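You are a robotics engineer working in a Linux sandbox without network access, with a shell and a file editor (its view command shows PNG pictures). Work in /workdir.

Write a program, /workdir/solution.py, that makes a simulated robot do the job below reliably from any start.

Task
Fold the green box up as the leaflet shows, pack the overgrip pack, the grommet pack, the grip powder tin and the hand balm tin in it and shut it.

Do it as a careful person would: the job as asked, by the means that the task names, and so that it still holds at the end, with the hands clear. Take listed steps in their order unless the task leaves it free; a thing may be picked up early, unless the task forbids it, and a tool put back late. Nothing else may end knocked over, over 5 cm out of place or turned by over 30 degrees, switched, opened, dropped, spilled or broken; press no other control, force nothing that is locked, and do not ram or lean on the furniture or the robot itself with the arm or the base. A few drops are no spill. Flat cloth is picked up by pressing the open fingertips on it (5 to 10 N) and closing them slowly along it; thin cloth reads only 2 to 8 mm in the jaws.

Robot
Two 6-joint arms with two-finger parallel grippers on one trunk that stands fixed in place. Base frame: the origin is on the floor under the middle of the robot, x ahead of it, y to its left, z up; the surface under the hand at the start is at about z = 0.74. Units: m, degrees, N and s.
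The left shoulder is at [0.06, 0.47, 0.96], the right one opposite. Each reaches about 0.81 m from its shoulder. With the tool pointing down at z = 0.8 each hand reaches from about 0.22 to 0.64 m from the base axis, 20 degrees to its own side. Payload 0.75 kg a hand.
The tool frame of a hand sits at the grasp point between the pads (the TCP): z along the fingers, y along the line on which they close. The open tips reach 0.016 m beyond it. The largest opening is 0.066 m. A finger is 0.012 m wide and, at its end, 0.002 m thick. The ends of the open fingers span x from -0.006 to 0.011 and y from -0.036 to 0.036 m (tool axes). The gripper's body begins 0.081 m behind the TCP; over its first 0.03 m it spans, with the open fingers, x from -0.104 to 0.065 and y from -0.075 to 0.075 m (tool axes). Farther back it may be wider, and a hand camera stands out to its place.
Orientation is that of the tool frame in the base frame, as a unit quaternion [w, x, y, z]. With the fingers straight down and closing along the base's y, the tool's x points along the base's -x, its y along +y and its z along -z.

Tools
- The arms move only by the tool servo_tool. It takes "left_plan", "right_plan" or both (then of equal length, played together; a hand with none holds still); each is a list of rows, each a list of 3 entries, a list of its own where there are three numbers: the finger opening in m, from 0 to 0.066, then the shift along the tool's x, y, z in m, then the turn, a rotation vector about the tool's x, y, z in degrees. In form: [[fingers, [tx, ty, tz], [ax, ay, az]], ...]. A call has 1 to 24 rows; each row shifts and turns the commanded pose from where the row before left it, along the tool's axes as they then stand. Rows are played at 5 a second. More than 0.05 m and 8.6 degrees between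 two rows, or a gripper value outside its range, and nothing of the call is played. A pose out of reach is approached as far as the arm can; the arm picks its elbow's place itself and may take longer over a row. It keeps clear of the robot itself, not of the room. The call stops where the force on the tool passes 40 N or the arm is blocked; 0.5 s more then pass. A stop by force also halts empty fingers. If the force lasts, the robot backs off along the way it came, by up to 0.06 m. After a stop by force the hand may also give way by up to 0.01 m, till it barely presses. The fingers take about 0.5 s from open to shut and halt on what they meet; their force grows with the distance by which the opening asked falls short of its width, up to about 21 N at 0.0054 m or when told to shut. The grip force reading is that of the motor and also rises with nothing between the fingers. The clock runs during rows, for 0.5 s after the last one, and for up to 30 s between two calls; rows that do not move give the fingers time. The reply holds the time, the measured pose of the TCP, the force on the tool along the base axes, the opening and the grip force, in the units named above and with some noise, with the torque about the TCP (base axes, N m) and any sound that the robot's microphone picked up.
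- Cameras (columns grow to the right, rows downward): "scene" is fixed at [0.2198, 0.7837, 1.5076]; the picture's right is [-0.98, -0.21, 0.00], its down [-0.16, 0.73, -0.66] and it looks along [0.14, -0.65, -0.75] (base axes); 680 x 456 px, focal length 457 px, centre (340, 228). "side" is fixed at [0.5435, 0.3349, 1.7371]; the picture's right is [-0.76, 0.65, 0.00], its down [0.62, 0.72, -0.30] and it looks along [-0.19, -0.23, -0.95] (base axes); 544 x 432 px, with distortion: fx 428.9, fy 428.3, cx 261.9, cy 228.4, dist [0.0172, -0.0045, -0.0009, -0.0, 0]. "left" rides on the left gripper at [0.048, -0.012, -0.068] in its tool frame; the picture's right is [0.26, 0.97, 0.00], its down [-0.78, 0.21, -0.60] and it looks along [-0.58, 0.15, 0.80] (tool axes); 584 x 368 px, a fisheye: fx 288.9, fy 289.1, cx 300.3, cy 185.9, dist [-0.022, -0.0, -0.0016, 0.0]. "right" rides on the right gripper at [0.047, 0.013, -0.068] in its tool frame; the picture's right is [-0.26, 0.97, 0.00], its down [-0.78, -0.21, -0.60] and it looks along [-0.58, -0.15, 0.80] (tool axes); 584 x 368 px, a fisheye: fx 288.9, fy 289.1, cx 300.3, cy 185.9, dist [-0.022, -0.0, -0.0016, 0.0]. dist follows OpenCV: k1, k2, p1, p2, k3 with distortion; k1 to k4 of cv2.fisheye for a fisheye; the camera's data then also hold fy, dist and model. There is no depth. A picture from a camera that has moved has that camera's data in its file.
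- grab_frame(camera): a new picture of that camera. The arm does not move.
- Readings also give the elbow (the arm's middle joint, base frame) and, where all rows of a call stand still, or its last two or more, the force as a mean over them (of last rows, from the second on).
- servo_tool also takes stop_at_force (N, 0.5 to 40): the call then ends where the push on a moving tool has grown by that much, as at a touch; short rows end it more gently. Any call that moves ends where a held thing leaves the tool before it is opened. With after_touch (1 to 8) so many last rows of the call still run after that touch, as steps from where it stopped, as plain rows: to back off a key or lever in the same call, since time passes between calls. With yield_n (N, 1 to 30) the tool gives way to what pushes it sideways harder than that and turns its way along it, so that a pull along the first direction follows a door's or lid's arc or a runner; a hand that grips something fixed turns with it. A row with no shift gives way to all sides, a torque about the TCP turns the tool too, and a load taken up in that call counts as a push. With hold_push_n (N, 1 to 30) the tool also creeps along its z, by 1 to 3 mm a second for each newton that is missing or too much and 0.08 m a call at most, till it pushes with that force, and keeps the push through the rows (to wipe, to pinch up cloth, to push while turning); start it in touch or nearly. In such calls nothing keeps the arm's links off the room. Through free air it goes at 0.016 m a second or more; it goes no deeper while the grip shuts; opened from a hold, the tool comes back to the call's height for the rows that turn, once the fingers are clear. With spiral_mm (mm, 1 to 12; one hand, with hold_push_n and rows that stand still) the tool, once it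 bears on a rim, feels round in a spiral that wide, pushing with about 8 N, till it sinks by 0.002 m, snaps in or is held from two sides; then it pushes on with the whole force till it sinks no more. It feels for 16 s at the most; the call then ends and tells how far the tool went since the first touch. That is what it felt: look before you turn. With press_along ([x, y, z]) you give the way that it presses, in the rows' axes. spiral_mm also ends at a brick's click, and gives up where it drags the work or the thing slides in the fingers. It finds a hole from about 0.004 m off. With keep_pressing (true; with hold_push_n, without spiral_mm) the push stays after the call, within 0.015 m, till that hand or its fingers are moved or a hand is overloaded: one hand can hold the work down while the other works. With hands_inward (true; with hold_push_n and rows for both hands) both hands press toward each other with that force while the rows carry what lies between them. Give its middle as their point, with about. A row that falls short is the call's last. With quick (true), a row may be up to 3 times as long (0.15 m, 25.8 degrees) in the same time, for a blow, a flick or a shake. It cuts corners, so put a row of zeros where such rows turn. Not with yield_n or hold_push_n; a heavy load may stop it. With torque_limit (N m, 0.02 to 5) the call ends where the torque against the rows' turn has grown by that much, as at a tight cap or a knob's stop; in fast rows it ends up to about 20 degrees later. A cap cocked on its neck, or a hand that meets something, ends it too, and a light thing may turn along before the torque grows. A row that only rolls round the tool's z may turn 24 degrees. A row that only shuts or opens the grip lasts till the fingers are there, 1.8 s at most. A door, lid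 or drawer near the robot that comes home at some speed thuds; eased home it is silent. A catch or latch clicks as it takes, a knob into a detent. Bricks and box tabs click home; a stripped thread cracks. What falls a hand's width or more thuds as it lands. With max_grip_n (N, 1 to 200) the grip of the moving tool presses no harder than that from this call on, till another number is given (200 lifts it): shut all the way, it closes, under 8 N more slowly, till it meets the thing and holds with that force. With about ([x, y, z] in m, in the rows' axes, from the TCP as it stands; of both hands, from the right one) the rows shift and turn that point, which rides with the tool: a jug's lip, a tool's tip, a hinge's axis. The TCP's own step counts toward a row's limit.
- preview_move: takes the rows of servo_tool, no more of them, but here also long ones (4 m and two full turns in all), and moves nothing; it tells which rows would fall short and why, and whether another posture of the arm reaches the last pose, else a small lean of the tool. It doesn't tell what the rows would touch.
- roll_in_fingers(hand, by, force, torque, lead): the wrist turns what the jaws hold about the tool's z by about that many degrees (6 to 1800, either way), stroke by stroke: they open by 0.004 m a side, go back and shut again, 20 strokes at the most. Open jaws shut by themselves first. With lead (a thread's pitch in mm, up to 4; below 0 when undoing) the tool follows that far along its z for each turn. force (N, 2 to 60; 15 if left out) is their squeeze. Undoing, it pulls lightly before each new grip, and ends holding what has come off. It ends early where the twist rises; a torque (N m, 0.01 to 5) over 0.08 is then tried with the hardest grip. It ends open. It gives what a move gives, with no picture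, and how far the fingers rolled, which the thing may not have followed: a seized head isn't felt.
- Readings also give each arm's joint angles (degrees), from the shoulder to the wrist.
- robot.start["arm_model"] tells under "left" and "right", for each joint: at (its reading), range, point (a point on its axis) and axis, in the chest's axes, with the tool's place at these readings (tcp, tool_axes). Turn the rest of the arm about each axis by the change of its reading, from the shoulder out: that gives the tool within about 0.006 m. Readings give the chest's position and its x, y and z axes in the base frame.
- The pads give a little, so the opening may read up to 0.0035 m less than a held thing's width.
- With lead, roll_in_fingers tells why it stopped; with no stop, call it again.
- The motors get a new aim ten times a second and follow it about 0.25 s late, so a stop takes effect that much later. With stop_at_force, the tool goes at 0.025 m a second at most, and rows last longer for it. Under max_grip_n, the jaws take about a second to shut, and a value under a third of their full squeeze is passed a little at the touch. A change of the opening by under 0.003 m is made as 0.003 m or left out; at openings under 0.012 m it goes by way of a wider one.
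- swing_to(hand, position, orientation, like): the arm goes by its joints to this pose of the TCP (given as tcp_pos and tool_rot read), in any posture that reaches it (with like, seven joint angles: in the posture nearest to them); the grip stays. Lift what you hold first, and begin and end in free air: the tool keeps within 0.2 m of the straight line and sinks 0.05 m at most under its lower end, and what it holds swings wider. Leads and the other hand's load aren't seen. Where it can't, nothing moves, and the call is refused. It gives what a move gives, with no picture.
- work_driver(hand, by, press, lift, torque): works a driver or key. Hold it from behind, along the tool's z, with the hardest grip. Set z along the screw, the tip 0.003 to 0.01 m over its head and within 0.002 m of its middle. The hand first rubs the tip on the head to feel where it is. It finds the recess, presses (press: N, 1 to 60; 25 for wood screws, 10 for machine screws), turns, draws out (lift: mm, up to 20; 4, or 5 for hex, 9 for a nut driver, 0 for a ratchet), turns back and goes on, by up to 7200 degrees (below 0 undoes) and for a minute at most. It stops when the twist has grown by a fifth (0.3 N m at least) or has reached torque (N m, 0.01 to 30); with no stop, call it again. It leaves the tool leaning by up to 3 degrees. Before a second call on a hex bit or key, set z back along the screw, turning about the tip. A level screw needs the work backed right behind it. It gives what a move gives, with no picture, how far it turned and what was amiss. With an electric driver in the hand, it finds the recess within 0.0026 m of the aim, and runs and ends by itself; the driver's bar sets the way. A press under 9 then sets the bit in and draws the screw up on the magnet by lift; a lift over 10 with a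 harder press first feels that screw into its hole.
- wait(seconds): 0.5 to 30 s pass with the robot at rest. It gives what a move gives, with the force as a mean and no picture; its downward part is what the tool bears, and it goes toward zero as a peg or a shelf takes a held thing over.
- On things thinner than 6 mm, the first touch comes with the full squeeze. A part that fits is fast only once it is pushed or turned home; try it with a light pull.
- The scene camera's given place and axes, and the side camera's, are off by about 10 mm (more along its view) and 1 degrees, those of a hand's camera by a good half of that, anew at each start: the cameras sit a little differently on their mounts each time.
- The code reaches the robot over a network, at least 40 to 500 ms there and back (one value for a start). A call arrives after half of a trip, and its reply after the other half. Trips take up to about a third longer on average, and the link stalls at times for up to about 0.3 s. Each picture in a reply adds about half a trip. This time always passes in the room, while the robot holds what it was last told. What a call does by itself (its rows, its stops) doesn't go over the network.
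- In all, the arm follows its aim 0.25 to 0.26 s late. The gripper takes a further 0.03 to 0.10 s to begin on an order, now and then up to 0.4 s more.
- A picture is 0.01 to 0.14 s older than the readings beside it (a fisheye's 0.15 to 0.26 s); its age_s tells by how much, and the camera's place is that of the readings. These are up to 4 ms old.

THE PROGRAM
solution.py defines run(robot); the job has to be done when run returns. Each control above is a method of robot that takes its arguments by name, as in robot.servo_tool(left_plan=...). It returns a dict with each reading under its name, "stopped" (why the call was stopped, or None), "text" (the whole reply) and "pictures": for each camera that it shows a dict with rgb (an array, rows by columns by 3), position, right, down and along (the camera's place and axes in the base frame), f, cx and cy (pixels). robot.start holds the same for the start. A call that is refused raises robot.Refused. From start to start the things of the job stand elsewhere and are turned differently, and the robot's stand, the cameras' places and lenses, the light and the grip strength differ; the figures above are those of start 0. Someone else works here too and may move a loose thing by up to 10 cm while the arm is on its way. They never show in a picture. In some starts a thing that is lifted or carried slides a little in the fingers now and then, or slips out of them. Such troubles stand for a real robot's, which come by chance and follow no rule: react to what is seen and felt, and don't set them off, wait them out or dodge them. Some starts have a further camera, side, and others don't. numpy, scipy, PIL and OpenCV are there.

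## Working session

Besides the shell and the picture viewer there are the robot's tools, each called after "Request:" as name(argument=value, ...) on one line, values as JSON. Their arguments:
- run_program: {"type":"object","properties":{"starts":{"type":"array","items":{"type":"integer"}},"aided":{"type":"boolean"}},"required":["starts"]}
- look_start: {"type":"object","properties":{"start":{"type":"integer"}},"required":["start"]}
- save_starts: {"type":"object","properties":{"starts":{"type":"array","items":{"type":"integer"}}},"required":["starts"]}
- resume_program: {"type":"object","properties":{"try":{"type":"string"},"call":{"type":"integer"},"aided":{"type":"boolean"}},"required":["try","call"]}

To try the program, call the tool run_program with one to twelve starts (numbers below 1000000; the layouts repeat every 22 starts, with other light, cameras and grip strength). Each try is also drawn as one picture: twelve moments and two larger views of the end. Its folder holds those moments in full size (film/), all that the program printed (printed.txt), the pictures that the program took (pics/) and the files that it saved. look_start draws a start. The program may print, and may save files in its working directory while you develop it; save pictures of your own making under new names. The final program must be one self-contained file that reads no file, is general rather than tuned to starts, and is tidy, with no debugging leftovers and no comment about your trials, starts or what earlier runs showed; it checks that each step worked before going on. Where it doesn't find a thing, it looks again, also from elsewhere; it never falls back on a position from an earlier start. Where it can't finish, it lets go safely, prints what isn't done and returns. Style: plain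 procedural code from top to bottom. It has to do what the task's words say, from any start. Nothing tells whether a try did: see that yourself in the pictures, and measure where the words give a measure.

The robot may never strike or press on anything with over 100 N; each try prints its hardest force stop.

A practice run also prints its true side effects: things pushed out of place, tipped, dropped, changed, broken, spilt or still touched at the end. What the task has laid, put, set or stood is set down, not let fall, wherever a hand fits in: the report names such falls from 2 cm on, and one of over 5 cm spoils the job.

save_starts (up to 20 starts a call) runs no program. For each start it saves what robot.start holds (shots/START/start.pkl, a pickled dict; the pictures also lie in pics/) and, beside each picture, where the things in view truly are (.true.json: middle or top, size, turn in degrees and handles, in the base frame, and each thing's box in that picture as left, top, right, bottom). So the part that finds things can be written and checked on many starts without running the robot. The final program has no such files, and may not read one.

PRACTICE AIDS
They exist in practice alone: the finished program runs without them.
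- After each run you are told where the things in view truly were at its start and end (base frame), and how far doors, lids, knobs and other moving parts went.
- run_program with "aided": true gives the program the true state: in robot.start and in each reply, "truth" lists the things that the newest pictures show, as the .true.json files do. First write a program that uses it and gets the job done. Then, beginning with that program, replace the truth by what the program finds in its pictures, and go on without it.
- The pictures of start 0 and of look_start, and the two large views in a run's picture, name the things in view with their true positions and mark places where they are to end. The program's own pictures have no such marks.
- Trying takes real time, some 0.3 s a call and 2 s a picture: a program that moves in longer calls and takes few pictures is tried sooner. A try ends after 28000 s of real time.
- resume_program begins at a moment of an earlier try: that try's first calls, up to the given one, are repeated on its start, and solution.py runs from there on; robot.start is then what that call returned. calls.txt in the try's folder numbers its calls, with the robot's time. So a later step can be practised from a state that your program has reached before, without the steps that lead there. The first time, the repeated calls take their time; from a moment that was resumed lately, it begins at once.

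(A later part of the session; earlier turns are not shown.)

Request:
run_program(starts=[18,20,21,22,27,29,31,34,41,30,32,35], aided=true)

```text
start 18: the program ran to its end; ended at 1813 s after 789 calls; force stops 1, the hardest at 40 N; side effects: none; picture: runs/057_start18/film.png
truly, at the start (base frame, m): green box middle [0.328, 0.17, 0.741], turned -13.0 degrees; overgrip pack middle [0.546, -0.14, 0.758], turned -101.0 degrees; green box inside top [0.329, 0.171, 0.743], turned -13.0 degrees; grommet pack middle [0.531, -0.219, 0.758], turned -101.0 degrees; grip powder tin middle [0.444, -0.118, 0.758], turned -101.0 degrees; hand balm tin middle [0.428, -0.197, 0.758], turned -101.0 degrees; green box front wall middle [0.305, 0.069, 0.741], turned to -0.0 degrees (shut 90.0, open 0.0); green box wall top middle [0.298, 0.04, 0.741], turned to -0.0 degrees (shut 90.0, open 0.0); green box left front ear middle [0.195, 0.096, 0.741], turned to -0.0 degrees (shut 90.0, open 0.0); green box inner wall middle [0.291, 0.011, 0.741], turned to -0.0 degrees (shut 90.0, open 0.0); goods board middle [0.485, -0.167, 0.746], turned -101.0 degrees; green box left side middle [0.218, 0.196, 0.741], turned to -0.0 degrees (shut 90.0, open 0.0); green box right front ear middle [0.415, 0.044, 0.741], turned to -0.0 degrees (shut 90.0, open 0.0); red t-shirt middle [0.667, -0.394, 0.772], its own corners (two of the hem, then the upper outer ends) [[0.746, -0.39, 0.741], [0.674, -0.398, 0.741], [0.618, -0.296, 0.741], [0.722, -0.471, 0.741]], the middle of its top edge [0.583, -0.372, 0.745], 21% lying open; green box right side middle [0.438, 0.144, 0.741], turned to -0.0 degrees (shut 90.0, open 0.0); green box back wall middle [0.352, 0.27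, 0.741], turned to -0.0 degrees (shut 90.0, open 0.0)
truly, at the end (base frame, m): green box middle [0.376, 0.082, 0.741], turned -7.0 degrees; green box inside top [0.376, 0.084, 0.743], turned -7.0 degrees; green box wall top middle [0.366, 0.009, 0.795], turned to 88.6 degrees (shut 90.0, open 0.0); goods board middle [0.485, -0.167, 0.746], turned -101.0 degrees; green box front wall middle [0.366, 0.006, 0.768], turned to 89.5 degrees (shut 90.0, open 0.0); green box lid middle [0.377, 0.089, 0.791], turned to 94.8 degrees (shut 90.0, open 0.0); green box inner wall middle [0.367, 0.013, 0.769], turned to 90.6 degrees (shut 90.0, open 0.0); green box left lid wing middle [0.297, 0.097, 0.771], turned to 94.6 degrees (shut 90.0, open 0.0); green box left side middle [0.291, 0.093, 0.768], turned to 91.4 degrees (shut 90.0, open 0.0); green box back wall middle [0.386, 0.159, 0.768], turned to 87.8 degrees (shut 90.0, open 0.0); green box right side middle [0.462, 0.071, 0.768], turned to 89.7 degrees (shut 90.0, open 0.0); red t-shirt middle [0.667, -0.394, 0.772], its own corners (two of the hem, then the upper outer ends) [[0.746, -0.39, 0.741], [0.674, -0.398, 0.741], [0.618, -0.296, 0.741], [0.722, -0.471, 0.741]], the middle of its top edge [0.583, -0.372, 0.745], 21% lying open; box leaflet middle [0.694, 0.259, 0.873], turned -97.0 degrees
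truly, parts that move: green box front wall turns from 90 (shut) to 0 (open) degrees: -0 at the start, -0.1 to 91.8 on the way, 89.5 at the end; green box wall top turns from 90 (shut) to 0 (open) degrees: -0 at the start, -0 to 95.3 on the way, 88.6 at the end; green box left front ear turns from 90 (shut) to 0 (open) degrees: -0 at the start, -25 to 146.9 on the way, 89.6 at the end; green box inner wall turns from 90 (shut) to 0 (open) degrees: -0 at the start, -1.4 to 109.7 on the way, 90.6 at the end; green box left side turns from 90 (shut) to 0 (open) degrees: -0 at the start, -0 to 147.1 on the way, 91.4 at the end; green box right front ear turns from 90 (shut) to 0 (open) degrees: -0 at the start, -17.8 to 145.1 on the way, 89.6 at the end; green box right side turns from 90 (shut) to 0 (open) degrees: -0 at the start, -0 to 144.4 on the way, 89.7 at the end; green box back wall turns from 90 (shut) to 0 (open) degrees: -0 at the start, -0.9 to 90.5 on the way, 87.8 at the end
survey 50; fold_sides 207; fold_ears 361; inner 418; lock_front 460; fold_lid_flaps 620; pack 738; shut_lid 789; DONE

start 20: the program ran to its end; ended at 1467 s after 766 calls; force stops 0; side effects: none; picture: runs/057_start20/film.png
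truly, at the start (base frame, m): green box middle [0.406, 0.143, 0.741], turned 14.0 degrees; overgrip pack middle [0.295, -0.122, 0.758], turned -4.0 degrees; green box inside top [0.405, 0.145, 0.743], turned 14.0 degrees; grommet pack middle [0.375, -0.127, 0.758], turned -4.0 degrees; grip powder tin middle [0.286, -0.226, 0.758], turned -4.0 degrees; hand balm tin middle [0.366, -0.232, 0.758], turned -4.0 degrees; green box left side middle [0.296, 0.115, 0.741], turned to -0.0 degrees (shut 90.0, open 0.0); green box left front ear middle [0.322, 0.015, 0.741], turned to -0.0 degrees (shut 90.0, open 0.0); green box front wall middle [0.431, 0.043, 0.741], turned to -0.0 degrees (shut 90.0, open 0.0); green box left back ear middle [0.27, 0.214, 0.741], turned to 0.0 degrees (shut 90.0, open 0.0); green box back wall middle [0.38, 0.243, 0.741], turned to -0.0 degrees (shut 90.0, open 0.0); green box wall top middle [0.439, 0.014, 0.741], turned to -0.0 degrees (shut 90.0, open 0.0); goods board middle [0.329, -0.179, 0.746], turned -4.0 degrees; green box inner wall middle [0.446, -0.014, 0.741], turned to -0.0 degrees (shut 90.0, open 0.0); green box right side middle [0.515, 0.171, 0.741], turned to -0.0 degrees (shut 90.0, open 0.0); green box right front ear middle [0.541, 0.072, 0.741], turned to -0.0 degrees (shut 90.0, open 0.0)
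truly, at the end (base frame, m): green box inside top [0.372, 0.096, 0.743], turned -10.0 degrees; goods board middle [0.329, -0.179, 0.746], turned -4.0 degrees; green box wall top middle [0.36, 0.022, 0.795], turned to 89.1 degrees (shut 90.0, open 0.0); green box lid middle [0.373, 0.101, 0.791], turned to 94.8 degrees (shut 90.0, open 0.0); green box front wall middle [0.359, 0.019, 0.768], turned to 89.5 degrees (shut 90.0, open 0.0); green box inner wall middle [0.36, 0.026, 0.768], turned to 90.1 degrees (shut 90.0, open 0.0); green box left lid wing middle [0.294, 0.113, 0.771], turned to 94.9 degrees (shut 90.0, open 0.0); green box left side middle [0.287, 0.109, 0.768], turned to 91.4 degrees (shut 90.0, open 0.0); green box back wall middle [0.385, 0.171, 0.768], turned to 87.8 degrees (shut 90.0, open 0.0); green box right side middle [0.457, 0.08, 0.768], turned to 89.7 degrees (shut 90.0, open 0.0); red t-shirt middle [0.667, -0.344, 0.772], its own corners (two of the hem, then the upper outer ends) [[0.746, -0.34, 0.741], [0.674, -0.348, 0.741], [0.618, -0.246, 0.741], [0.722, -0.421, 0.741]], the middle of its top edge [0.583, -0.322, 0.745], 21% lying open; box leaflet middle [0.717, 0.182, 0.873], turned -99.0 degrees
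truly, parts that move: green box left side turns from 90 (shut) to 0 (open) degrees: -0 at the start, -0 to 145.8 on the way, 91.4 at the end; green box left front ear turns from 90 (shut) to 0 (open) degrees: -0 at the start, -21 to 149.5 on the way, 89.6 at the end; green box front wall turns from 90 (shut) to 0 (open) degrees: -0 at the start, -0.1 to 90.7 on the way, 89.5 at the end; green box left back ear turns from 90 (shut) to 0 (open) degrees: 0 at the start, -21.2 to 149.2 on the way, 89.5 at the end; green box back wall turns from 90 (shut) to 0 (open) degrees: -0 at the start, -1.3 to 90.4 on the way, 87.8 at the end; green box wall top turns from 90 (shut) to 0 (open) degrees: -0 at the start, -0 to 97.5 on the way, 89.1 at the end; green box inner wall turns from 90 (shut) to 0 (open) degrees: -0 at the start, -1.2 to 109.5 on the way, 90.1 at the end; green box right side turns from 90 (shut) to 0 (open) degrees: -0 at the start, -0 to 145.8 on the way, 89.7 at the end
survey 50; fold_sides 169; fold_ears 293; inner 360; lock_front 404; fold_lid_flaps 597; pack 715; shut_lid 766; DONE

start 21: the program ran to its end; ended at 1499 s after 763 calls; force stops 0; side effects: none; picture: runs/057_start21/film.png
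truly, at the start (base frame, m): green box middle [0.317, 0.144, 0.741], turned -12.0 degrees; overgrip pack middle [0.442, -0.254, 0.758], turned -167.0 degrees; green box inside top [0.317, 0.146, 0.743], turned -12.0 degrees; grommet pack middle [0.364, -0.272, 0.758], turned -167.0 degrees; grip powder tin middle [0.419, -0.151, 0.758], turned -167.0 degrees; hand balm tin middle [0.341, -0.17, 0.758], turned -167.0 degrees; green box front wall middle [0.295, 0.044, 0.741], turned to -0.0 degrees (shut 90.0, open 0.0); green box right front ear middle [0.405, 0.02, 0.741], turned to -0.0 degrees (shut 90.0, open 0.0); green box wall top middle [0.288, 0.014, 0.741], turned to -0.0 degrees (shut 90.0, open 0.0); green box right side middle [0.427, 0.12, 0.741], turned to -0.0 degrees (shut 90.0, open 0.0); green box inner wall middle [0.282, -0.014, 0.741], turned to -0.0 degrees (shut 90.0, open 0.0); green box left front ear middle [0.184, 0.069, 0.741], turned to -0.0 degrees (shut 90.0, open 0.0); green box left side middle [0.206, 0.169, 0.741], turned to -0.0 degrees (shut 90.0, open 0.0); green box back wall middle [0.339, 0.245, 0.741], turned to -0.0 degrees (shut 90.0, open 0.0); green box right back ear middle [0.449, 0.22, 0.741], turned to 0.0 degrees (shut 90.0, open 0.0); green box left back ear middle [0.229, 0.269, 0.741], turned to 0.0 degrees (shut 90.0, open 0.0)
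truly, at the end (base frame, m): green box middle [0.363, 0.095, 0.741], turned -6.0 degrees; green box inside top [0.363, 0.097, 0.743], turned -6.0 degrees; goods board middle [0.392, -0.209, 0.746], turned -167.0 degrees; green box wall top middle [0.355, 0.022, 0.795], turned to 79.2 degrees (shut 90.0, open 0.0); green box lid middle [0.364, 0.102, 0.791], turned to 94.8 degrees (shut 90.0, open 0.0); green box front wall middle [0.355, 0.019, 0.768], turned to 89.6 degrees (shut 90.0, open 0.0); green box inner wall middle [0.356, 0.026, 0.77], turned to 99.9 degrees (shut 90.0, open 0.0); green box left lid wing middle [0.284, 0.108, 0.771], turned to 95.8 degrees (shut 90.0, open 0.0); green box left side middle [0.277, 0.104, 0.768], turned to 91.4 degrees (shut 90.0, open 0.0); green box back wall middle [0.371, 0.173, 0.768], turned to 87.8 degrees (shut 90.0, open 0.0); green box right lid wing middle [0.443, 0.092, 0.771], turned to 95.6 degrees (shut 90.0, open 0.0); green box right side middle [0.449, 0.086, 0.768], turned to 89.7 degrees (shut 90.0, open 0.0); box leaflet middle [0.669, 0.209, 0.873], turned -98.0 degrees; red t-shirt middle [0.667, -0.394, 0.772], its own corners (two of the hem, then the upper outer ends) [[0.746, -0.389, 0.741], [0.674, -0.398, 0.741], [0.618, -0.296, 0.741], [0.722, -0.471, 0.741]], the middle of its top edge [0.583, -0.372, 0.745], 21% lying open
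truly, parts that move: green box front wall turns from 90 (shut) to 0 (open) degrees: -0 at the start, -0.2 to 91.1 on the way, 89.6 at the end; green box right front ear turns from 90 (shut) to 0 (open) degrees: -0 at the start, -19.6 to 145.3 on the way, 89.6 at the end; green box wall top turns from 90 (shut) to 0 (open) degrees: -0 at the start, -0.1 to 81.9 on the way, 79.2 at the end; green box right side turns from 90 (shut) to 0 (open) degrees: -0 at the start, -0 to 145.2 on the way, 89.7 at the end; green box inner wall turns from 90 (shut) to 0 (open) degrees: -0 at the start, -0 to 124.5 on the way, 99.9 at the end; green box left front ear turns from 90 (shut) to 0 (open) degrees: -0 at the start, -27.8 to 146.2 on the way, 89.6 at the end; green box left side turns from 90 (shut) to 0 (open) degrees: -0 at the start, -0 to 148.2 on the way, 91.4 at the end; green box back wall turns from 90 (shut) to 0 (open) degrees: -0 at the start, -1 to 90.4 on the way, 87.8 at the end
survey 50; fold_sides 158; fold_ears 292; inner 371; lock_front 412; fold_lid_flaps 594; pack 712; shut_lid 763; DONE

start 22: the program ran to its end; ended at 1097 s after 557 calls; force stops 3, the hardest at 45 N; side effects: none; picture: runs/057_start22/film.png
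truly, at the start (base frame, m): green box middle [0.35, 0.233, 0.741], turned -27.0 degrees; overgrip pack middle [0.346, -0.09, 0.758], turned -2.0 degrees; green box inside top [0.35, 0.234, 0.743], turned -27.0 degrees; grommet pack middle [0.426, -0.092, 0.758], turned -2.0 degrees; grip powder tin middle [0.342, -0.195, 0.758], turned -2.0 degrees; hand balm tin middle [0.422, -0.197, 0.758], turned -2.0 degrees; goods board middle [0.383, -0.146, 0.746], turned -2.0 degrees; green box front wall middle [0.303, 0.141, 0.741], turned to -0.0 degrees (shut 90.0, open 0.0); green box wall top middle [0.289, 0.114, 0.741], turned to -0.0 degrees (shut 90.0, open 0.0); green box right front ear middle [0.404, 0.09, 0.741], turned to -0.0 degrees (shut 90.0, open 0.0); green box inner wall middle [0.276, 0.088, 0.741], turned to -0.0 degrees (shut 90.0, open 0.0); green box right side middle [0.451, 0.182, 0.741], turned to -0.0 degrees (shut 90.0, open 0.0); green box left front ear middle [0.202, 0.193, 0.741], turned to -0.0 degrees (shut 90.0, open 0.0); green box left side middle [0.249, 0.284, 0.741], turned to -0.0 degrees (shut 90.0, open 0.0); box leaflet middle [0.64, 0.123, 0.873], turned -102.0 degrees; green box back wall middle [0.396, 0.325, 0.741], turned to -0.0 degrees (shut 90.0, open 0.0)
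truly, at the end (base frame, m): green box middle [0.392, 0.187, 0.742], turned -13.0 degrees; overgrip pack middle [0.346, -0.09, 0.758], turned -2.0 degrees; green box inside top [0.392, 0.188, 0.743], turned -13.0 degrees; grommet pack middle [0.426, -0.092, 0.758], turned -2.0 degrees; grip powder tin middle [0.342, -0.195, 0.758], turned -2.0 degrees; hand balm tin middle [0.422, -0.197, 0.758], turned -2.0 degrees; green box inner wall middle [0.372, 0.103, 0.805], turned to 82.7 degrees (shut 90.0, open 0.0); green box wall top middle [0.367, 0.082, 0.789], turned to 10.5 degrees (shut 90.0, open 0.0); green box front wall middle [0.371, 0.098, 0.764], turned to 56.5 degrees (shut 90.0, open 0.0); green box left front ear middle [0.318, 0.132, 0.77], turned to 95.6 degrees (shut 90.0, open 0.0); green box right front ear middle [0.435, 0.105, 0.771], turned to 96.1 degrees (shut 90.0, open 0.0); green box left side middle [0.305, 0.207, 0.768], turned to 85.4 degrees (shut 90.0, open 0.0); green box right side middle [0.479, 0.166, 0.768], turned to 82.8 degrees (shut 90.0, open 0.0); goods board middle [0.383, -0.146, 0.746], turned -2.0 degrees; green box left back ear middle [0.351, 0.274, 0.77], turned to 85.3 degrees (shut 90.0, open 0.0); green box right back ear middle [0.468, 0.247, 0.771], turned to 84.4 degrees (shut 90.0, open 0.0)
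truly, parts that move: green box front wall turns from 90 (shut) to 0 (open) degrees: -0 at the start, -0.1 to 112.4 on the way, 56.5 at the end; green box wall top turns from 90 (shut) to 0 (open) degrees: -0 at the start, -0 to 25.4 on the way, 10.5 at the end; green box right front ear turns from 90 (shut) to 0 (open) degrees: -0 at the start, -9.4 to 152.6 on the way, 96.1 at the end; green box inner wall turns from 90 (shut) to 0 (open) degrees: -0 at the start, -0 to 154.5 on the way, 82.7 at the end; green box right side turns from 90 (shut) to 0 (open) degrees: -0 at the start, -0 to 140.9 on the way, 82.8 at the end; green box left front ear turns from 90 (shut) to 0 (open) degrees: -0 at the start, -21.4 to 152.6 on the way, 95.6 at the end; green box left side turns from 90 (shut) to 0 (open) degrees: -0 at the start, -0 to 145.8 on the way, 85.4 at the end; green box back wall turns from 90 (shut) to 0 (open) degrees: -0 at the start, -0.3 to 0.2 on the way, -0 at the end
survey 50; fold_sides 157; fold_ears 290; inner 368; inner 437; inner 455; inner 503; inner 530; ", line 1605, in run
    f(); save(f.__name__)
    ~^^
  File "solution.py", line 1287, in lock_front
    raise RuntimeError("the front wall does not lock")
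RuntimeError: the front wall does not lock

start 27: the program ran to its end; ended at 1689 s after 840 calls; force stops 1, the hardest at 40 N; side effects: none; picture: runs/057_start27/film.png
truly, at the start (base frame, m): green box middle [0.482, 0.247, 0.741], turned 5.0 degrees; overgrip pack middle [0.579, -0.022, 0.758], turned -86.0 degrees; green box inside top [0.482, 0.249, 0.743], turned 5.0 degrees; grommet pack middle [0.584, -0.102, 0.758], turned -86.0 degrees; grip powder tin middle [0.474, -0.026, 0.758], turned -86.0 degrees; hand balm tin middle [0.479, -0.106, 0.758], turned -86.0 degrees; green box left side middle [0.369, 0.237, 0.741], turned to -0.0 degrees (shut 90.0, open 0.0); green box left front ear middle [0.379, 0.135, 0.741], turned to -0.0 degrees (shut 90.0, open 0.0); green box left back ear middle [0.36, 0.339, 0.741], turned to 0.0 degrees (shut 90.0, open 0.0); green box front wall middle [0.491, 0.144, 0.741], turned to -0.0 degrees (shut 90.0, open 0.0); green box back wall middle [0.472, 0.35, 0.741], turned to -0.0 degrees (shut 90.0, open 0.0); green box wall top middle [0.494, 0.115, 0.741], turned to -0.0 degrees (shut 90.0, open 0.0); green box inner wall middle [0.497, 0.085, 0.741], turned to -0.0 degrees (shut 90.0, open 0.0); green box left lid wing middle [0.361, 0.442, 0.741], turned to 0.0 degrees (shut 90.0, open 0.0); green box right side middle [0.595, 0.258, 0.741], turned to -0.0 degrees (shut 90.0, open 0.0); green box lid middle [0.463, 0.448, 0.741], turned to 0.0 degrees (shut 90.0, open 0.0)
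truly, at the end (base frame, m): green box middle [0.351, 0.119, 0.741], turned -8.0 degrees; green box inside top [0.351, 0.121, 0.743], turned -8.0 degrees; green box lid middle [0.352, 0.126, 0.791], turned to 94.8 degrees (shut 90.0, open 0.0); green box wall top middle [0.341, 0.046, 0.795], turned to 82.4 degrees (shut 90.0, open 0.0); green box left lid wing middle [0.272, 0.134, 0.771], turned to 94.9 degrees (shut 90.0, open 0.0); green box left side middle [0.266, 0.13, 0.768], turned to 91.4 degrees (shut 90.0, open 0.0); green box front wall middle [0.341, 0.043, 0.768], turned to 89.5 degrees (shut 90.0, open 0.0); green box inner wall middle [0.342, 0.05, 0.769], turned to 96.7 degrees (shut 90.0, open 0.0); green box lid flap middle [0.342, 0.054, 0.766], turned to 84.9 degrees (shut 90.0, open 0.0); green box back wall middle [0.361, 0.196, 0.768], turned to 87.8 degrees (shut 90.0, open 0.0); green box right lid wing middle [0.431, 0.113, 0.771], turned to 95.3 degrees (shut 90.0, open 0.0); goods board middle [0.528, -0.063, 0.746], turned -86.0 degrees; green box right side middle [0.437, 0.108, 0.768], turned to 89.7 degrees (shut 90.0, open 0.0); red t-shirt middle [0.717, -0.294, 0.772], its own corners (two of the hem, then the upper outer ends) [[0.796, -0.29, 0.741], [0.724, -0.298, 0.741], [0.668, -0.196, 0.741], [0.772, -0.371, 0.741]], the middle of its top edge [0.633, -0.272, 0.745], 21% lying open
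truly, parts that move: green box left side turns from 90 (shut) to 0 (open) degrees: -0 at the start, -0 to 145.6 on the way, 91.4 at the end; green box left front ear turns from 90 (shut) to 0 (open) degrees: -0 at the start, -21 to 145.8 on the way, 89.6 at the end; green box left back ear turns from 90 (shut) to 0 (open) degrees: 0 at the start, -21.2 to 148.4 on the way, 89.5 at the end; green box front wall turns from 90 (shut) to 0 (open) degrees: -0 at the start, -0.1 to 91.4 on the way, 89.5 at the end; green box back wall turns from 90 (shut) to 0 (open) degrees: -0 at the start, -0.3 to 90.1 on the way, 87.8 at the end; green box wall top turns from 90 (shut) to 0 (open) degrees: -0 at the start, -0 to 97.2 on the way, 82.4 at the end; green box inner wall turns from 90 (shut) to 0 (open) degrees: -0 at the start, -0.1 to 108.2 on the way, 96.7 at the end; green box left lid wing turns from 90 (shut) to 0 (open) degrees: 0 at the start, 0 to 162.2 on the way, 94.9 at the end
survey 50; fold_sides 194; fold_ears 318; inner 407; lock_front 445; fold_lid_flaps 670; pack 789; shut_lid 840; DONE

start 29: the program ran to its end; ended at 1726 s after 903 calls; force stops 2, the hardest at 40 N; side effects: none; picture: runs/057_start29/film.png
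truly, at the start (base frame, m): green box middle [0.358, 0.238, 0.741], turned -7.0 degrees; overgrip pack middle [0.419, -0.044, 0.758], turned -65.0 degrees; green box inside top [0.358, 0.24, 0.743], turned -7.0 degrees; grommet pack middle [0.454, -0.116, 0.758], turned -65.0 degrees; grip powder tin middle [0.324, -0.087, 0.758], turned -65.0 degrees; hand balm tin middle [0.358, -0.159, 0.758], turned -65.0 degrees; goods board middle [0.386, -0.102, 0.746], turned -65.0 degrees; green box inner wall middle [0.337, 0.077, 0.741], turned to -0.0 degrees (shut 90.0, open 0.0); green box wall top middle [0.341, 0.106, 0.741], turned to -0.0 degrees (shut 90.0, open 0.0); green box right side middle [0.47, 0.224, 0.741], turned to -0.0 degrees (shut 90.0, open 0.0); green box back wall middle [0.371, 0.341, 0.741], turned to -0.0 degrees (shut 90.0, open 0.0); green box front wall middle [0.345, 0.136, 0.741], turned to -0.0 degrees (shut 90.0, open 0.0); green box right back ear middle [0.483, 0.326, 0.741], turned to 0.0 degrees (shut 90.0, open 0.0); green box left front ear middle [0.233, 0.151, 0.741], turned to -0.0 degrees (shut 90.0, open 0.0); green box right front ear middle [0.457, 0.122, 0.741], turned to -0.0 degrees (shut 90.0, open 0.0); green box left side middle [0.246, 0.253, 0.741], turned to -0.0 degrees (shut 90.0, open 0.0)
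truly, at the end (base frame, m): green box middle [0.359, 0.109, 0.741], turned -7.0 degrees; green box inside top [0.36, 0.111, 0.743], turned -7.0 degrees; goods board middle [0.386, -0.103, 0.746], turned -65.0 degrees; green box lid middle [0.36, 0.114, 0.791], turned to 92.7 degrees (shut 90.0, open 0.0); green box wall top middle [0.35, 0.037, 0.795], turned to 81.6 degrees (shut 90.0, open 0.0); green box left lid wing middle [0.28, 0.122, 0.771], turned to 95.8 degrees (shut 90.0, open 0.0); green box left side middle [0.274, 0.121, 0.768], turned to 91.4 degrees (shut 90.0, open 0.0); green box front wall middle [0.349, 0.033, 0.768], turned to 89.5 degrees (shut 90.0, open 0.0); green box inner wall middle [0.35, 0.04, 0.769], turned to 97.5 degrees (shut 90.0, open 0.0); green box back wall middle [0.369, 0.185, 0.768], turned to 90.0 degrees (shut 90.0, open 0.0); green box right side middle [0.445, 0.098, 0.768], turned to 89.5 degrees (shut 90.0, open 0.0); red t-shirt middle [0.667, -0.294, 0.772], its own corners (two of the hem, then the upper outer ends) [[0.746, -0.29, 0.741], [0.674, -0.298, 0.741], [0.618, -0.196, 0.741], [0.722, -0.371, 0.741]], the middle of its top edge [0.583, -0.272, 0.745], 21% lying open; box leaflet middle [0.702, 0.151, 0.873], turned -95.0 degrees
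truly, parts that move: green box inner wall turns from 90 (shut) to 0 (open) degrees: -0 at the start, -0 to 109.9 on the way, 97.5 at the end; green box wall top turns from 90 (shut) to 0 (open) degrees: -0 at the start, -0 to 92.8 on the way, 81.6 at the end; green box right side turns from 90 (shut) to 0 (open) degrees: -0 at the start, -0 to 144.4 on the way, 89.5 at the end; green box back wall turns from 90 (shut) to 0 (open) degrees: -0 at the start, -0.7 to 90.5 on the way, 90 at the end; green box front wall turns from 90 (shut) to 0 (open) degrees: -0 at the start, -2.6 to 91.2 on the way, 89.5 at the end; green box right back ear turns from 90 (shut) to 0 (open) degrees: 0 at the start, -18.2 to 149.4 on the way, 89.6 at the end; green box left front ear turns from 90 (shut) to 0 (open) degrees: -0 at the start, -23.1 to 146.6 on the way, 89.6 at the end; green box right front ear turns from 90 (shut) to 0 (open) degrees: -0 at the start, -17.9 to 145.5 on the way, 89.6 at the end
survey 50; fold_sides 227; fold_ears 351; inner 462; lock_front 500; fold_lid_flaps 703; pack 852; shut_lid 903; DONE

start 31: the program ran to its end; ended at 1609 s after 861 calls; force stops 0; side effects: none; picture: runs/057_start31/film.png
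truly, at the start (base frame, m): green box middle [0.366, 0.074, 0.741], turned 22.0 degrees; overgrip pack middle [0.386, -0.213, 0.758], turned -83.0 degrees; green box inside top [0.366, 0.075, 0.743], turned 22.0 degrees; grommet pack middle [0.396, -0.292, 0.758], turned -83.0 degrees; grip powder tin middle [0.282, -0.224, 0.758], turned -83.0 degrees; hand balm tin middle [0.291, -0.303, 0.758], turned -83.0 degrees; green box left side middle [0.261, 0.031, 0.741], turned to -0.0 degrees (shut 90.0, open 0.0); green box left front ear middle [0.3, -0.064, 0.741], turned to -0.0 degrees (shut 90.0, open 0.0); green box front wall middle [0.405, -0.022, 0.741], turned to -0.0 degrees (shut 90.0, open 0.0); green box wall top middle [0.417, -0.05, 0.741], turned to -0.0 degrees (shut 90.0, open 0.0); green box left back ear middle [0.223, 0.126, 0.741], turned to 0.0 degrees (shut 90.0, open 0.0); green box inner wall middle [0.428, -0.077, 0.741], turned to -0.0 degrees (shut 90.0, open 0.0); green box back wall middle [0.327, 0.169, 0.741], turned to -0.0 degrees (shut 90.0, open 0.0); goods board middle [0.336, -0.257, 0.746], turned -83.0 degrees; green box right side middle [0.471, 0.116, 0.741], turned to -0.0 degrees (shut 90.0, open 0.0); green box right front ear middle [0.51, 0.021, 0.741], turned to -0.0 degrees (shut 90.0, open 0.0)
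truly, at the end (base frame, m): green box middle [0.359, 0.105, 0.741], turned -7.0 degrees; green box inside top [0.359, 0.106, 0.743], turned -7.0 degrees; goods board middle [0.336, -0.257, 0.746], turned -83.0 degrees; green box lid middle [0.359, 0.112, 0.791], turned to 94.8 degrees (shut 90.0, open 0.0); green box wall top middle [0.349, 0.032, 0.795], turned to 84.7 degrees (shut 90.0, open 0.0); green box front wall middle [0.349, 0.029, 0.768], turned to 89.5 degrees (shut 90.0, open 0.0); green box left lid wing middle [0.279, 0.12, 0.771], turned to 94.6 degrees (shut 90.0, open 0.0); green box inner wall middle [0.349, 0.036, 0.769], turned to 94.5 degrees (shut 90.0, open 0.0); green box left side middle [0.273, 0.116, 0.768], turned to 91.4 degrees (shut 90.0, open 0.0); green box lid flap middle [0.35, 0.04, 0.766], turned to 84.9 degrees (shut 90.0, open 0.0); green box back wall middle [0.369, 0.182, 0.768], turned to 87.8 degrees (shut 90.0, open 0.0); green box right side middle [0.444, 0.093, 0.768], turned to 89.7 degrees (shut 90.0, open 0.0); box leaflet middle [0.674, 0.042, 0.873], turned -94.0 degrees
truly, parts that move: green box left side turns from 90 (shut) to 0 (open) degrees: -0 at the start, -0 to 146.4 on the way, 91.4 at the end; green box left front ear turns from 90 (shut) to 0 (open) degrees: -0 at the start, -22.9 to 147.5 on the way, 89.6 at the end; green box front wall turns from 90 (shut) to 0 (open) degrees: -0 at the start, -1.9 to 91.8 on the way, 89.5 at the end; green box wall top turns from 90 (shut) to 0 (open) degrees: -0 at the start, -0.1 to 96.9 on the way, 84.7 at the end; green box left back ear turns from 90 (shut) to 0 (open) degrees: 0 at the start, -23.2 to 149.9 on the way, 89.5 at the end; green box inner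 wall turns from 90 (shut) to 0 (open) degrees: -0 at the start, -0 to 109.7 on the way, 94.5 at the end; green box back wall turns from 90 (shut) to 0 (open) degrees: -0 at the start, -1.4 to 90.4 on the way, 87.8 at the end; green box right side turns from 90 (shut) to 0 (open) degrees: -0 at the start, -0 to 143.8 on the way, 89.7 at the end
survey 50; fold_sides 239; fold_ears 363; inner 441; lock_front 479; fold_lid_flaps 692; pack 810; shut_lid 861; DONE

start 34: the program ran to its end; ended at 1888 s after 1084 calls; force stops 0; side effects: none; picture: runs/057_start34/film.png
truly, at the start (base frame, m): green box middle [0.463, 0.155, 0.741], turned 16.0 degrees; overgrip pack middle [0.544, -0.098, 0.758], turned -82.0 degrees; green box inside top [0.462, 0.156, 0.743], turned 16.0 degrees; grommet pack middle [0.555, -0.178, 0.758], turned -82.0 degrees; grip powder tin middle [0.44, -0.111, 0.758], turned -82.0 degrees; hand balm tin middle [0.451, -0.19, 0.758], turned -82.0 degrees; green box left side middle [0.354, 0.124, 0.741], turned to -0.0 degrees (shut 90.0, open 0.0); green box left back ear middle [0.326, 0.223, 0.741], turned to 0.0 degrees (shut 90.0, open 0.0); green box left front ear middle [0.381, 0.025, 0.741], turned to -0.0 degrees (shut 90.0, open 0.0); green box back wall middle [0.435, 0.254, 0.741], turned to -0.0 degrees (shut 90.0, open 0.0); green box left lid wing middle [0.309, 0.324, 0.741], turned to 0.0 degrees (shut 90.0, open 0.0); goods board middle [0.495, -0.144, 0.746], turned -82.0 degrees; green box front wall middle [0.49, 0.055, 0.741], turned to -0.0 degrees (shut 90.0, open 0.0); green box lid middle [0.409, 0.348, 0.741], turned to 0.0 degrees (shut 90.0, open 0.0); green box wall top middle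 [0.498, 0.026, 0.741], turned to -0.0 degrees (shut 90.0, open 0.0); green box inner wall middle [0.506, -0.002, 0.741], turned to 0.0 degrees (shut 90.0, open 0.0)
truly, at the end (base frame, m): green box middle [0.364, 0.104, 0.741], turned -7.0 degrees; green box inside top [0.365, 0.106, 0.743], turned -7.0 degrees; green box lid middle [0.365, 0.111, 0.791], turned to 94.8 degrees (shut 90.0, open 0.0); goods board middle [0.495, -0.144, 0.746], turned -82.0 degrees; green box wall top middle [0.355, 0.031, 0.795], turned to 87.4 degrees (shut 90.0, open 0.0); green box front wall middle [0.355, 0.028, 0.768], turned to 89.5 degrees (shut 90.0, open 0.0); green box left lid wing middle [0.285, 0.119, 0.771], turned to 94.5 degrees (shut 90.0, open 0.0); green box inner wall middle [0.356, 0.035, 0.769], turned to 91.8 degrees (shut 90.0, open 0.0); green box left side middle [0.279, 0.115, 0.768], turned to 91.4 degrees (shut 90.0, open 0.0); green box lid flap middle [0.356, 0.039, 0.766], turned to 85.0 degrees (shut 90.0, open 0.0); green box back wall middle [0.374, 0.181, 0.768], turned to 87.8 degrees (shut 90.0, open 0.0); green box right side middle [0.45, 0.093, 0.768], turned to 89.7 degrees (shut 90.0, open 0.0)
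truly, parts that move: green box left side turns from 90 (shut) to 0 (open) degrees: -0 at the start, -0 to 146.2 on the way, 91.4 at the end; green box left back ear turns from 90 (shut) to 0 (open) degrees: 0 at the start, -23 to 148 on the way, 89.5 at the end; green box left front ear turns from 90 (shut) to 0 (open) degrees: -0 at the start, -22.7 to 145.8 on the way, 89.6 at the end; green box back wall turns from 90 (shut) to 0 (open) degrees: -0 at the start, -1.1 to 90.4 on the way, 87.8 at the end; green box left lid wing turns from 90 (shut) to 0 (open) degrees: 0 at the start, 0 to 161.6 on the way, 94.5 at the end; green box front wall turns from 90 (shut) to 0 (open) degrees: -0 at the start, -0.1 to 91.2 on the way, 89.5 at the end; green box lid turns from 90 (shut) to 0 (open) degrees: 0 at the start, -0.1 to 94.8 on the way, 94.8 at the end; green box wall top turns from 90 (shut) to 0 (open) degrees: -0 at the start, -0 to 96.3 on the way, 87.4 at the end
survey 56; fold_sides 198; fold_ears 332; inner 405; lock_front 447; fold_lid_flaps 640; pack 1033; shut_lid 1084; DONE

start 41: the program ran to its end; ended at 1548 s after 761 calls; force stops 0; side effects: none; picture: runs/057_start41/film.png
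truly, at the start (base frame, m): green box middle [0.356, 0.1, 0.741], turned 16.0 degrees; overgrip pack middle [0.39, -0.296, 0.758], turned -159.0 degrees; green box inside top [0.355, 0.102, 0.743], turned 16.0 degrees; grommet pack middle [0.316, -0.325, 0.758], turned -159.0 degrees; grip powder tin middle [0.354, -0.198, 0.758], turned -159.0 degrees; hand balm tin middle [0.279, -0.227, 0.758], turned -159.0 degrees; goods board middle [0.335, -0.259, 0.746], turned -159.0 degrees; green box front wall middle [0.384, 0.001, 0.741], turned to -0.0 degrees (shut 90.0, open 0.0); green box left side middle [0.247, 0.069, 0.741], turned to -0.0 degrees (shut 90.0, open 0.0); green box wall top middle [0.393, -0.028, 0.741], turned to -0.0 degrees (shut 90.0, open 0.0); green box left front ear middle [0.276, -0.03, 0.741], turned to -0.0 degrees (shut 90.0, open 0.0); green box inner wall middle [0.401, -0.056, 0.741], turned to -0.0 degrees (shut 90.0, open 0.0); green box right side middle [0.464, 0.132, 0.741], turned to -0.0 degrees (shut 90.0, open 0.0); green box back wall middle [0.327, 0.199, 0.741], turned to -0.0 degrees (shut 90.0, open 0.0); green box right front ear middle [0.493, 0.033, 0.741], turned to -0.0 degrees (shut 90.0, open 0.0); green box left back ear middle [0.218, 0.167, 0.741], turned to 0.0 degrees (shut 90.0, open 0.0)
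truly, at the end (base frame, m): green box middle [0.358, 0.106, 0.741], turned -6.0 degrees; green box inside top [0.358, 0.107, 0.743], turned -6.0 degrees; goods board middle [0.335, -0.259, 0.746], turned -159.0 degrees; green box lid middle [0.359, 0.113, 0.792], turned to 94.6 degrees (shut 90.0, open 0.0); green box wall top middle [0.351, 0.033, 0.795], turned to 80.7 degrees (shut 90.0, open 0.0); green box left lid wing middle [0.278, 0.118, 0.771], turned to 94.7 degrees (shut 90.0, open 0.0); green box front wall middle [0.35, 0.029, 0.768], turned to 89.5 degrees (shut 90.0, open 0.0); green box left side middle [0.272, 0.114, 0.768], turned to 91.2 degrees (shut 90.0, open 0.0); green box inner wall middle [0.351, 0.036, 0.769], turned to 98.5 degrees (shut 90.0, open 0.0); green box lid flap middle [0.352, 0.041, 0.767], turned to 85.2 degrees (shut 90.0, open 0.0); green box back wall middle [0.365, 0.183, 0.768], turned to 87.8 degrees (shut 90.0, open 0.0); green box right side middle [0.444, 0.097, 0.768], turned to 89.7 degrees (shut 90.0, open 0.0); red t-shirt middle [0.667, -0.394, 0.772], its own corners (two of the hem, then the upper outer ends) [[0.746, -0.39, 0.741], [0.674, -0.398, 0.741], [0.618, -0.296, 0.741], [0.722, -0.471, 0.741]], the middle of its top edge [0.583, -0.372, 0.745], 21% lying open; box leaflet middle [0.684, 0.231, 0.873], turned -76.0 degrees
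truly, parts that move: green box front wall turns from 90 (shut) to 0 (open) degrees: -0 at the start, -0.8 to 90.8 on the way, 89.5 at the end; green box left side turns from 90 (shut) to 0 (open) degrees: -0 at the start, -0 to 146.6 on the way, 91.2 at the end; green box wall top turns from 90 (shut) to 0 (open) degrees: -0 at the start, -0 to 82.4 on the way, 80.7 at the end; green box left front ear turns from 90 (shut) to 0 (open) degrees: -0 at the start, -23.7 to 145.3 on the way, 89.6 at the end; green box inner wall turns from 90 (shut) to 0 (open) degrees: -0 at the start, -0 to 124.1 on the way, 98.5 at the end; green box right side turns from 90 (shut) to 0 (open) degrees: -0 at the start, -0 to 145.7 on the way, 89.7 at the end; green box back wall turns from 90 (shut) to 0 (open) degrees: -0 at the start, -0.7 to 89.8 on the way, 87.8 at the end; green box right front ear turns from 90 (shut) to 0 (open) degrees: -0 at the start, -21.3 to 146.9 on the way, 89.6 at the end
survey 50; fold_sides 169; fold_ears 293; inner 370; lock_front 410; fold_lid_flaps 592; pack 710; shut_lid 761; DONE

start 30: the program ran to its end; ended at 1780 s after 792 calls; force stops 2, the hardest at 40 N; side effects: none; picture: runs/057_start30/film.png
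truly, at the start (base frame, m): green box middle [0.438, 0.247, 0.741], turned -18.0 degrees; overgrip pack middle [0.357, -0.071, 0.758], turned -25.0 degrees; green box inside top [0.439, 0.249, 0.743], turned -18.0 degrees; grommet pack middle [0.43, -0.105, 0.758], turned -25.0 degrees; grip powder tin middle [0.311, -0.165, 0.758], turned -25.0 degrees; hand balm tin middle [0.384, -0.199, 0.758], turned -25.0 degrees; goods board middle [0.369, -0.137, 0.746], turned -25.0 degrees; green box left front ear middle [0.299, 0.184, 0.741], turned to -0.0 degrees (shut 90.0, open 0.0); green box wall top middle [0.398, 0.121, 0.741], turned to -0.0 degrees (shut 90.0, open 0.0); green box front wall middle [0.407, 0.149, 0.741], turned to -0.0 degrees (shut 90.0, open 0.0); green box inner wall middle [0.389, 0.092, 0.741], turned to 0.0 degrees (shut 90.0, open 0.0); green box left side middle [0.33, 0.282, 0.741], turned to -0.0 degrees (shut 90.0, open 0.0); green box right front ear middle [0.515, 0.115, 0.741], turned to -0.0 degrees (shut 90.0, open 0.0); green box left back ear middle [0.362, 0.379, 0.741], turned to 0.0 degrees (shut 90.0, open 0.0); green box right side middle [0.546, 0.213, 0.741], turned to -0.0 degrees (shut 90.0, open 0.0); green box back wall middle [0.47, 0.346, 0.741], turned to -0.0 degrees (shut 90.0, open 0.0)
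truly, at the end (base frame, m): green box middle [0.37, 0.102, 0.741], turned -9.0 degrees; green box inside top [0.37, 0.103, 0.743], turned -9.0 degrees; goods board middle [0.369, -0.137, 0.746], turned -25.0 degrees; green box lid middle [0.371, 0.109, 0.791], turned to 94.8 degrees (shut 90.0, open 0.0); green box wall top middle [0.359, 0.029, 0.795], turned to 83.8 degrees (shut 90.0, open 0.0); green box left lid wing middle [0.292, 0.119, 0.771], turned to 95.5 degrees (shut 90.0, open 0.0); green box front wall middle [0.358, 0.026, 0.768], turned to 89.5 degrees (shut 90.0, open 0.0); green box left side middle [0.285, 0.115, 0.768], turned to 91.4 degrees (shut 90.0, open 0.0); green box inner wall middle [0.359, 0.033, 0.769], turned to 95.4 degrees (shut 90.0, open 0.0); green box back wall middle [0.382, 0.178, 0.768], turned to 87.8 degrees (shut 90.0, open 0.0); green box right side middle [0.456, 0.088, 0.768], turned to 89.7 degrees (shut 90.0, open 0.0); red t-shirt middle [0.667, -0.294, 0.772], its own corners (two of the hem, then the upper outer ends) [[0.746, -0.29, 0.741], [0.674, -0.298, 0.741], [0.618, -0.196, 0.741], [0.722, -0.371, 0.741]], the middle of its top edge [0.583, -0.272, 0.745], 21% lying open; box leaflet middle [0.727, 0.148, 0.873], turned -106.0 degrees
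truly, parts that move: green box left front ear turns from 90 (shut) to 0 (open) degrees: -0 at the start, -20.4 to 144.6 on the way, 89.6 at the end; green box wall top turns from 90 (shut) to 0 (open) degrees: -0 at the start, -0 to 97.3 on the way, 83.8 at the end; green box front wall turns from 90 (shut) to 0 (open) degrees: -0 at the start, -0.1 to 91.2 on the way, 89.5 at the end; green box inner wall turns from 90 (shut) to 0 (open) degrees: 0 at the start, -1 to 109.3 on the way, 95.4 at the end; green box left side turns from 90 (shut) to 0 (open) degrees: -0 at the start, -0 to 145.4 on the way, 91.4 at the end; green box right front ear turns from 90 (shut) to 0 (open) degrees: -0 at the start, -14.8 to 147.3 on the way, 89.6 at the end; green box left back ear turns from 90 (shut) to 0 (open) degrees: 0 at the start, -20.7 to 149 on the way, 89.5 at the end; green box right side turns from 90 (shut) to 0 (open) degrees: -0 at the start, -0 to 143.4 on the way, 89.7 at the end
survey 50; fold_sides 191; fold_ears 315; inner 402; lock_front 440; fold_lid_flaps 623; pack 741; shut_lid 792; DONE

start 32: the program ran to its end; ended at 1789 s after 862 calls; force stops 1, the hardest at 40 N; side effects: none; picture: runs/057_start32/film.png
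truly, at the start (base frame, m): green box middle [0.402, 0.231, 0.741], turned 23.0 degrees; overgrip pack middle [0.436, -0.191, 0.758], turned 94.0 degrees; green box inside top [0.402, 0.233, 0.743], turned 23.0 degrees; grommet pack middle [0.43, -0.111, 0.758], turned 94.0 degrees; grip powder tin middle [0.541, -0.185, 0.758], turned 94.0 degrees; hand balm tin middle [0.535, -0.105, 0.758], turned 94.0 degrees; green box left side middle [0.298, 0.187, 0.741], turned to -0.0 degrees (shut 90.0, open 0.0); green box left front ear middle [0.339, 0.092, 0.741], turned to -0.0 degrees (shut 90.0, open 0.0); green box front wall middle [0.443, 0.136, 0.741], turned to -0.0 degrees (shut 90.0, open 0.0); green box wall top middle [0.455, 0.109, 0.741], turned to -0.0 degrees (shut 90.0, open 0.0); green box left back ear middle [0.258, 0.281, 0.741], turned to 0.0 degrees (shut 90.0, open 0.0); goods board middle [0.488, -0.149, 0.746], turned 94.0 degrees; green box inner wall middle [0.466, 0.082, 0.741], turned to -0.0 degrees (shut 90.0, open 0.0); green box back wall middle [0.362, 0.326, 0.741], turned to -0.0 degrees (shut 90.0, open 0.0); green box right side middle [0.506, 0.276, 0.741], turned to -0.0 degrees (shut 90.0, open 0.0); green box right front ear middle [0.546, 0.181, 0.741], turned to -0.0 degrees (shut 90.0, open 0.0)
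truly, at the end (base frame, m): green box inside top [0.355, 0.098, 0.743], turned -6.0 degrees; green box wall top middle [0.347, 0.023, 0.794], turned to 90.7 degrees (shut 90.0, open 0.0); goods board middle [0.488, -0.149, 0.746], turned 94.0 degrees; green box lid middle [0.355, 0.103, 0.791], turned to 94.8 degrees (shut 90.0, open 0.0); green box front wall middle [0.346, 0.02, 0.768], turned to 89.5 degrees (shut 90.0, open 0.0); green box inner wall middle [0.347, 0.027, 0.768], turned to 88.5 degrees (shut 90.0, open 0.0); green box left lid wing middle [0.275, 0.11, 0.771], turned to 94.9 degrees (shut 90.0, open 0.0); green box left side middle [0.269, 0.106, 0.768], turned to 91.4 degrees (shut 90.0, open 0.0); green box back wall middle [0.363, 0.174, 0.768], turned to 87.8 degrees (shut 90.0, open 0.0); green box right lid wing middle [0.435, 0.092, 0.771], turned to 95.2 degrees (shut 90.0, open 0.0); green box right side middle [0.441, 0.087, 0.768], turned to 89.7 degrees (shut 90.0, open 0.0); red t-shirt middle [0.717, -0.344, 0.772], its own corners (two of the hem, then the upper outer ends) [[0.796, -0.34, 0.741], [0.724, -0.348, 0.741], [0.668, -0.246, 0.741], [0.772, -0.421, 0.741]], the middle of its top edge [0.633, -0.322, 0.745], 21% lying open
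truly, parts that move: green box left side turns from 90 (shut) to 0 (open) degrees: -0 at the start, -0 to 147.6 on the way, 91.4 at the end; green box left front ear turns from 90 (shut) to 0 (open) degrees: -0 at the start, -26.8 to 144.8 on the way, 89.6 at the end; green box front wall turns from 90 (shut) to 0 (open) degrees: -0 at the start, -2.6 to 91.8 on the way, 89.5 at the end; green box wall top turns from 90 (shut) to 0 (open) degrees: -0 at the start, -0 to 94.7 on the way, 90.7 at the end; green box left back ear turns from 90 (shut) to 0 (open) degrees: 0 at the start, -27.1 to 148.2 on the way, 89.5 at the end; green box inner wall turns from 90 (shut) to 0 (open) degrees: -0 at the start, -0 to 109.2 on the way, 88.5 at the end; green box back wall turns from 90 (shut) to 0 (open) degrees: -0 at the start, -1.4 to 88.7 on the way, 87.8 at the end; green box right side turns from 90 (shut) to 0 (open) degrees: -0 at the start, -0 to 145.6 on the way, 89.7 at the end
survey 50; fold_sides 201; fold_ears 335; inner 425; lock_front 467; fold_lid_flaps 693; pack 811; shut_lid 862; DONE

start 35: the program ran to its end; ended at 1725 s after 787 calls; force stops 0; side effects: kit goods was pushed out of place; picture: runs/057_start35/film.png
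truly, at the start (base frame, m): green box middle [0.311, 0.163, 0.741], turned 20.0 degrees; overgrip pack middle [0.397, -0.21, 0.758], turned -159.0 degrees; green box inside top [0.31, 0.165, 0.743], turned 20.0 degrees; grommet pack middle [0.323, -0.238, 0.758], turned -159.0 degrees; grip powder tin middle [0.362, -0.111, 0.758], turned -159.0 degrees; hand balm tin middle [0.287, -0.14, 0.758], turned -159.0 degrees; goods board middle [0.342, -0.172, 0.746], turned -159.0 degrees; red t-shirt middle [0.617, -0.344, 0.772], its own corners (two of the hem, then the upper outer ends) [[0.696, -0.34, 0.741], [0.624, -0.348, 0.741], [0.568, -0.246, 0.741], [0.672, -0.421, 0.741]], the middle of its top edge [0.533, -0.322, 0.745], 21% lying open; green box front wall middle [0.346, 0.066, 0.741], turned to -0.0 degrees (shut 90.0, open 0.0); green box wall top middle [0.356, 0.038, 0.741], turned to -0.0 degrees (shut 90.0, open 0.0); green box inner wall middle [0.366, 0.01, 0.741], turned to -0.0 degrees (shut 90.0, open 0.0); green box right front ear middle [0.452, 0.105, 0.741], turned to -0.0 degrees (shut 90.0, open 0.0); green box left front ear middle [0.239, 0.029, 0.741], turned to -0.0 degrees (shut 90.0, open 0.0); green box right side middle [0.417, 0.202, 0.741], turned to -0.0 degrees (shut 90.0, open 0.0); green box left side middle [0.204, 0.125, 0.741], turned to -0.0 degrees (shut 90.0, open 0.0); green box back wall middle [0.276, 0.26, 0.741], turned to -0.0 degrees (shut 90.0, open 0.0)
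truly, at the end (base frame, m): green box middle [0.354, 0.113, 0.741], turned -6.0 degrees; overgrip pack middle [0.328, 0.148, 0.753], turned -96.0 degrees; green box inside top [0.355, 0.115, 0.743], turned -6.0 degrees; grommet pack middle [0.356, -0.311, 0.758], turned -159.0 degrees; grip powder tin middle [0.376, -0.153, 0.758], turned -157.0 degrees; hand balm tin middle [0.303, -0.183, 0.758], turned -155.0 degrees; goods board middle [0.368, -0.243, 0.746], turned -154.0 degrees; green box lid flap middle [0.386, 0.395, 0.761], turned to 60.7 degrees (shut 90.0, open 0.0); green box left lid wing middle [0.297, 0.325, 0.762], turned to 95.4 degrees (shut 90.0, open 0.0); green box lid middle [0.376, 0.313, 0.741], turned to -0.0 degrees (shut 90.0, open 0.0); green box right lid wing middle [0.457, 0.307, 0.762], turned to 94.9 degrees (shut 90.0, open 0.0); red t-shirt middle [0.617, -0.344, 0.772], its own corners (two of the hem, then the upper outer ends) [[0.696, -0.34, 0.741], [0.624, -0.348, 0.741], [0.568, -0.246, 0.741], [0.672, -0.421, 0.741]], the middle of its top edge [0.533, -0.322, 0.745], 21% lying open; green box back wall middle [0.366, 0.216, 0.742], turned to 0.0 degrees (shut 90.0, open 0.0); green box left back ear middle [0.305, 0.194, 0.769], turned to 86.4 degrees (shut 90.0, open 0.0); green box right back ear middle [0.42, 0.182, 0.769], turned to 85.7 degrees (shut 90.0, open 0.0); green box left side middle [0.268, 0.123, 0.768], turned to 88.7 degrees (shut 90.0, open 0.0)
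truly, parts that move: green box front wall turns from 90 (shut) to 0 (open) degrees: -0 at the start, -0.5 to 91.5 on the way, 89.5 at the end; green box wall top turns from 90 (shut) to 0 (open) degrees: -0 at the start, -0 to 80.5 on the way, 79.9 at the end; green box inner wall turns from 90 (shut) to 0 (open) degrees: -0 at the start, -0 to 125.3 on the way, 99.2 at the end; green box right front ear turns from 90 (shut) to 0 (open) degrees: -0 at the start, -22.3 to 144.9 on the way, 89.6 at the end; green box left front ear turns from 90 (shut) to 0 (open) degrees: -0 at the start, -25.1 to 146.2 on the way, 89.6 at the end; green box right side turns from 90 (shut) to 0 (open) degrees: -0 at the start, -0 to 146.2 on the way, 88.7 at the end; green box left side turns from 90 (shut) to 0 (open) degrees: -0 at the start, -0 to 147.1 on the way, 88.7 at the end; green box back wall turns from 90 (shut) to 0 (open) degrees: -0 at the start, -2.1 to 0.2 on the way, 0 at the end
survey 50; fold_sides 171; fold_ears 295; inner 372; lock_front 412; fold_lid_flaps 583; ution.py", line 1387, in pack
    stow(name)
    ~~~~^^^^^^
  File "solution.py", line 1379, in stow
    raise RuntimeError(f"the {name} does not go in")
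RuntimeError: the grommet pack does not go in
```

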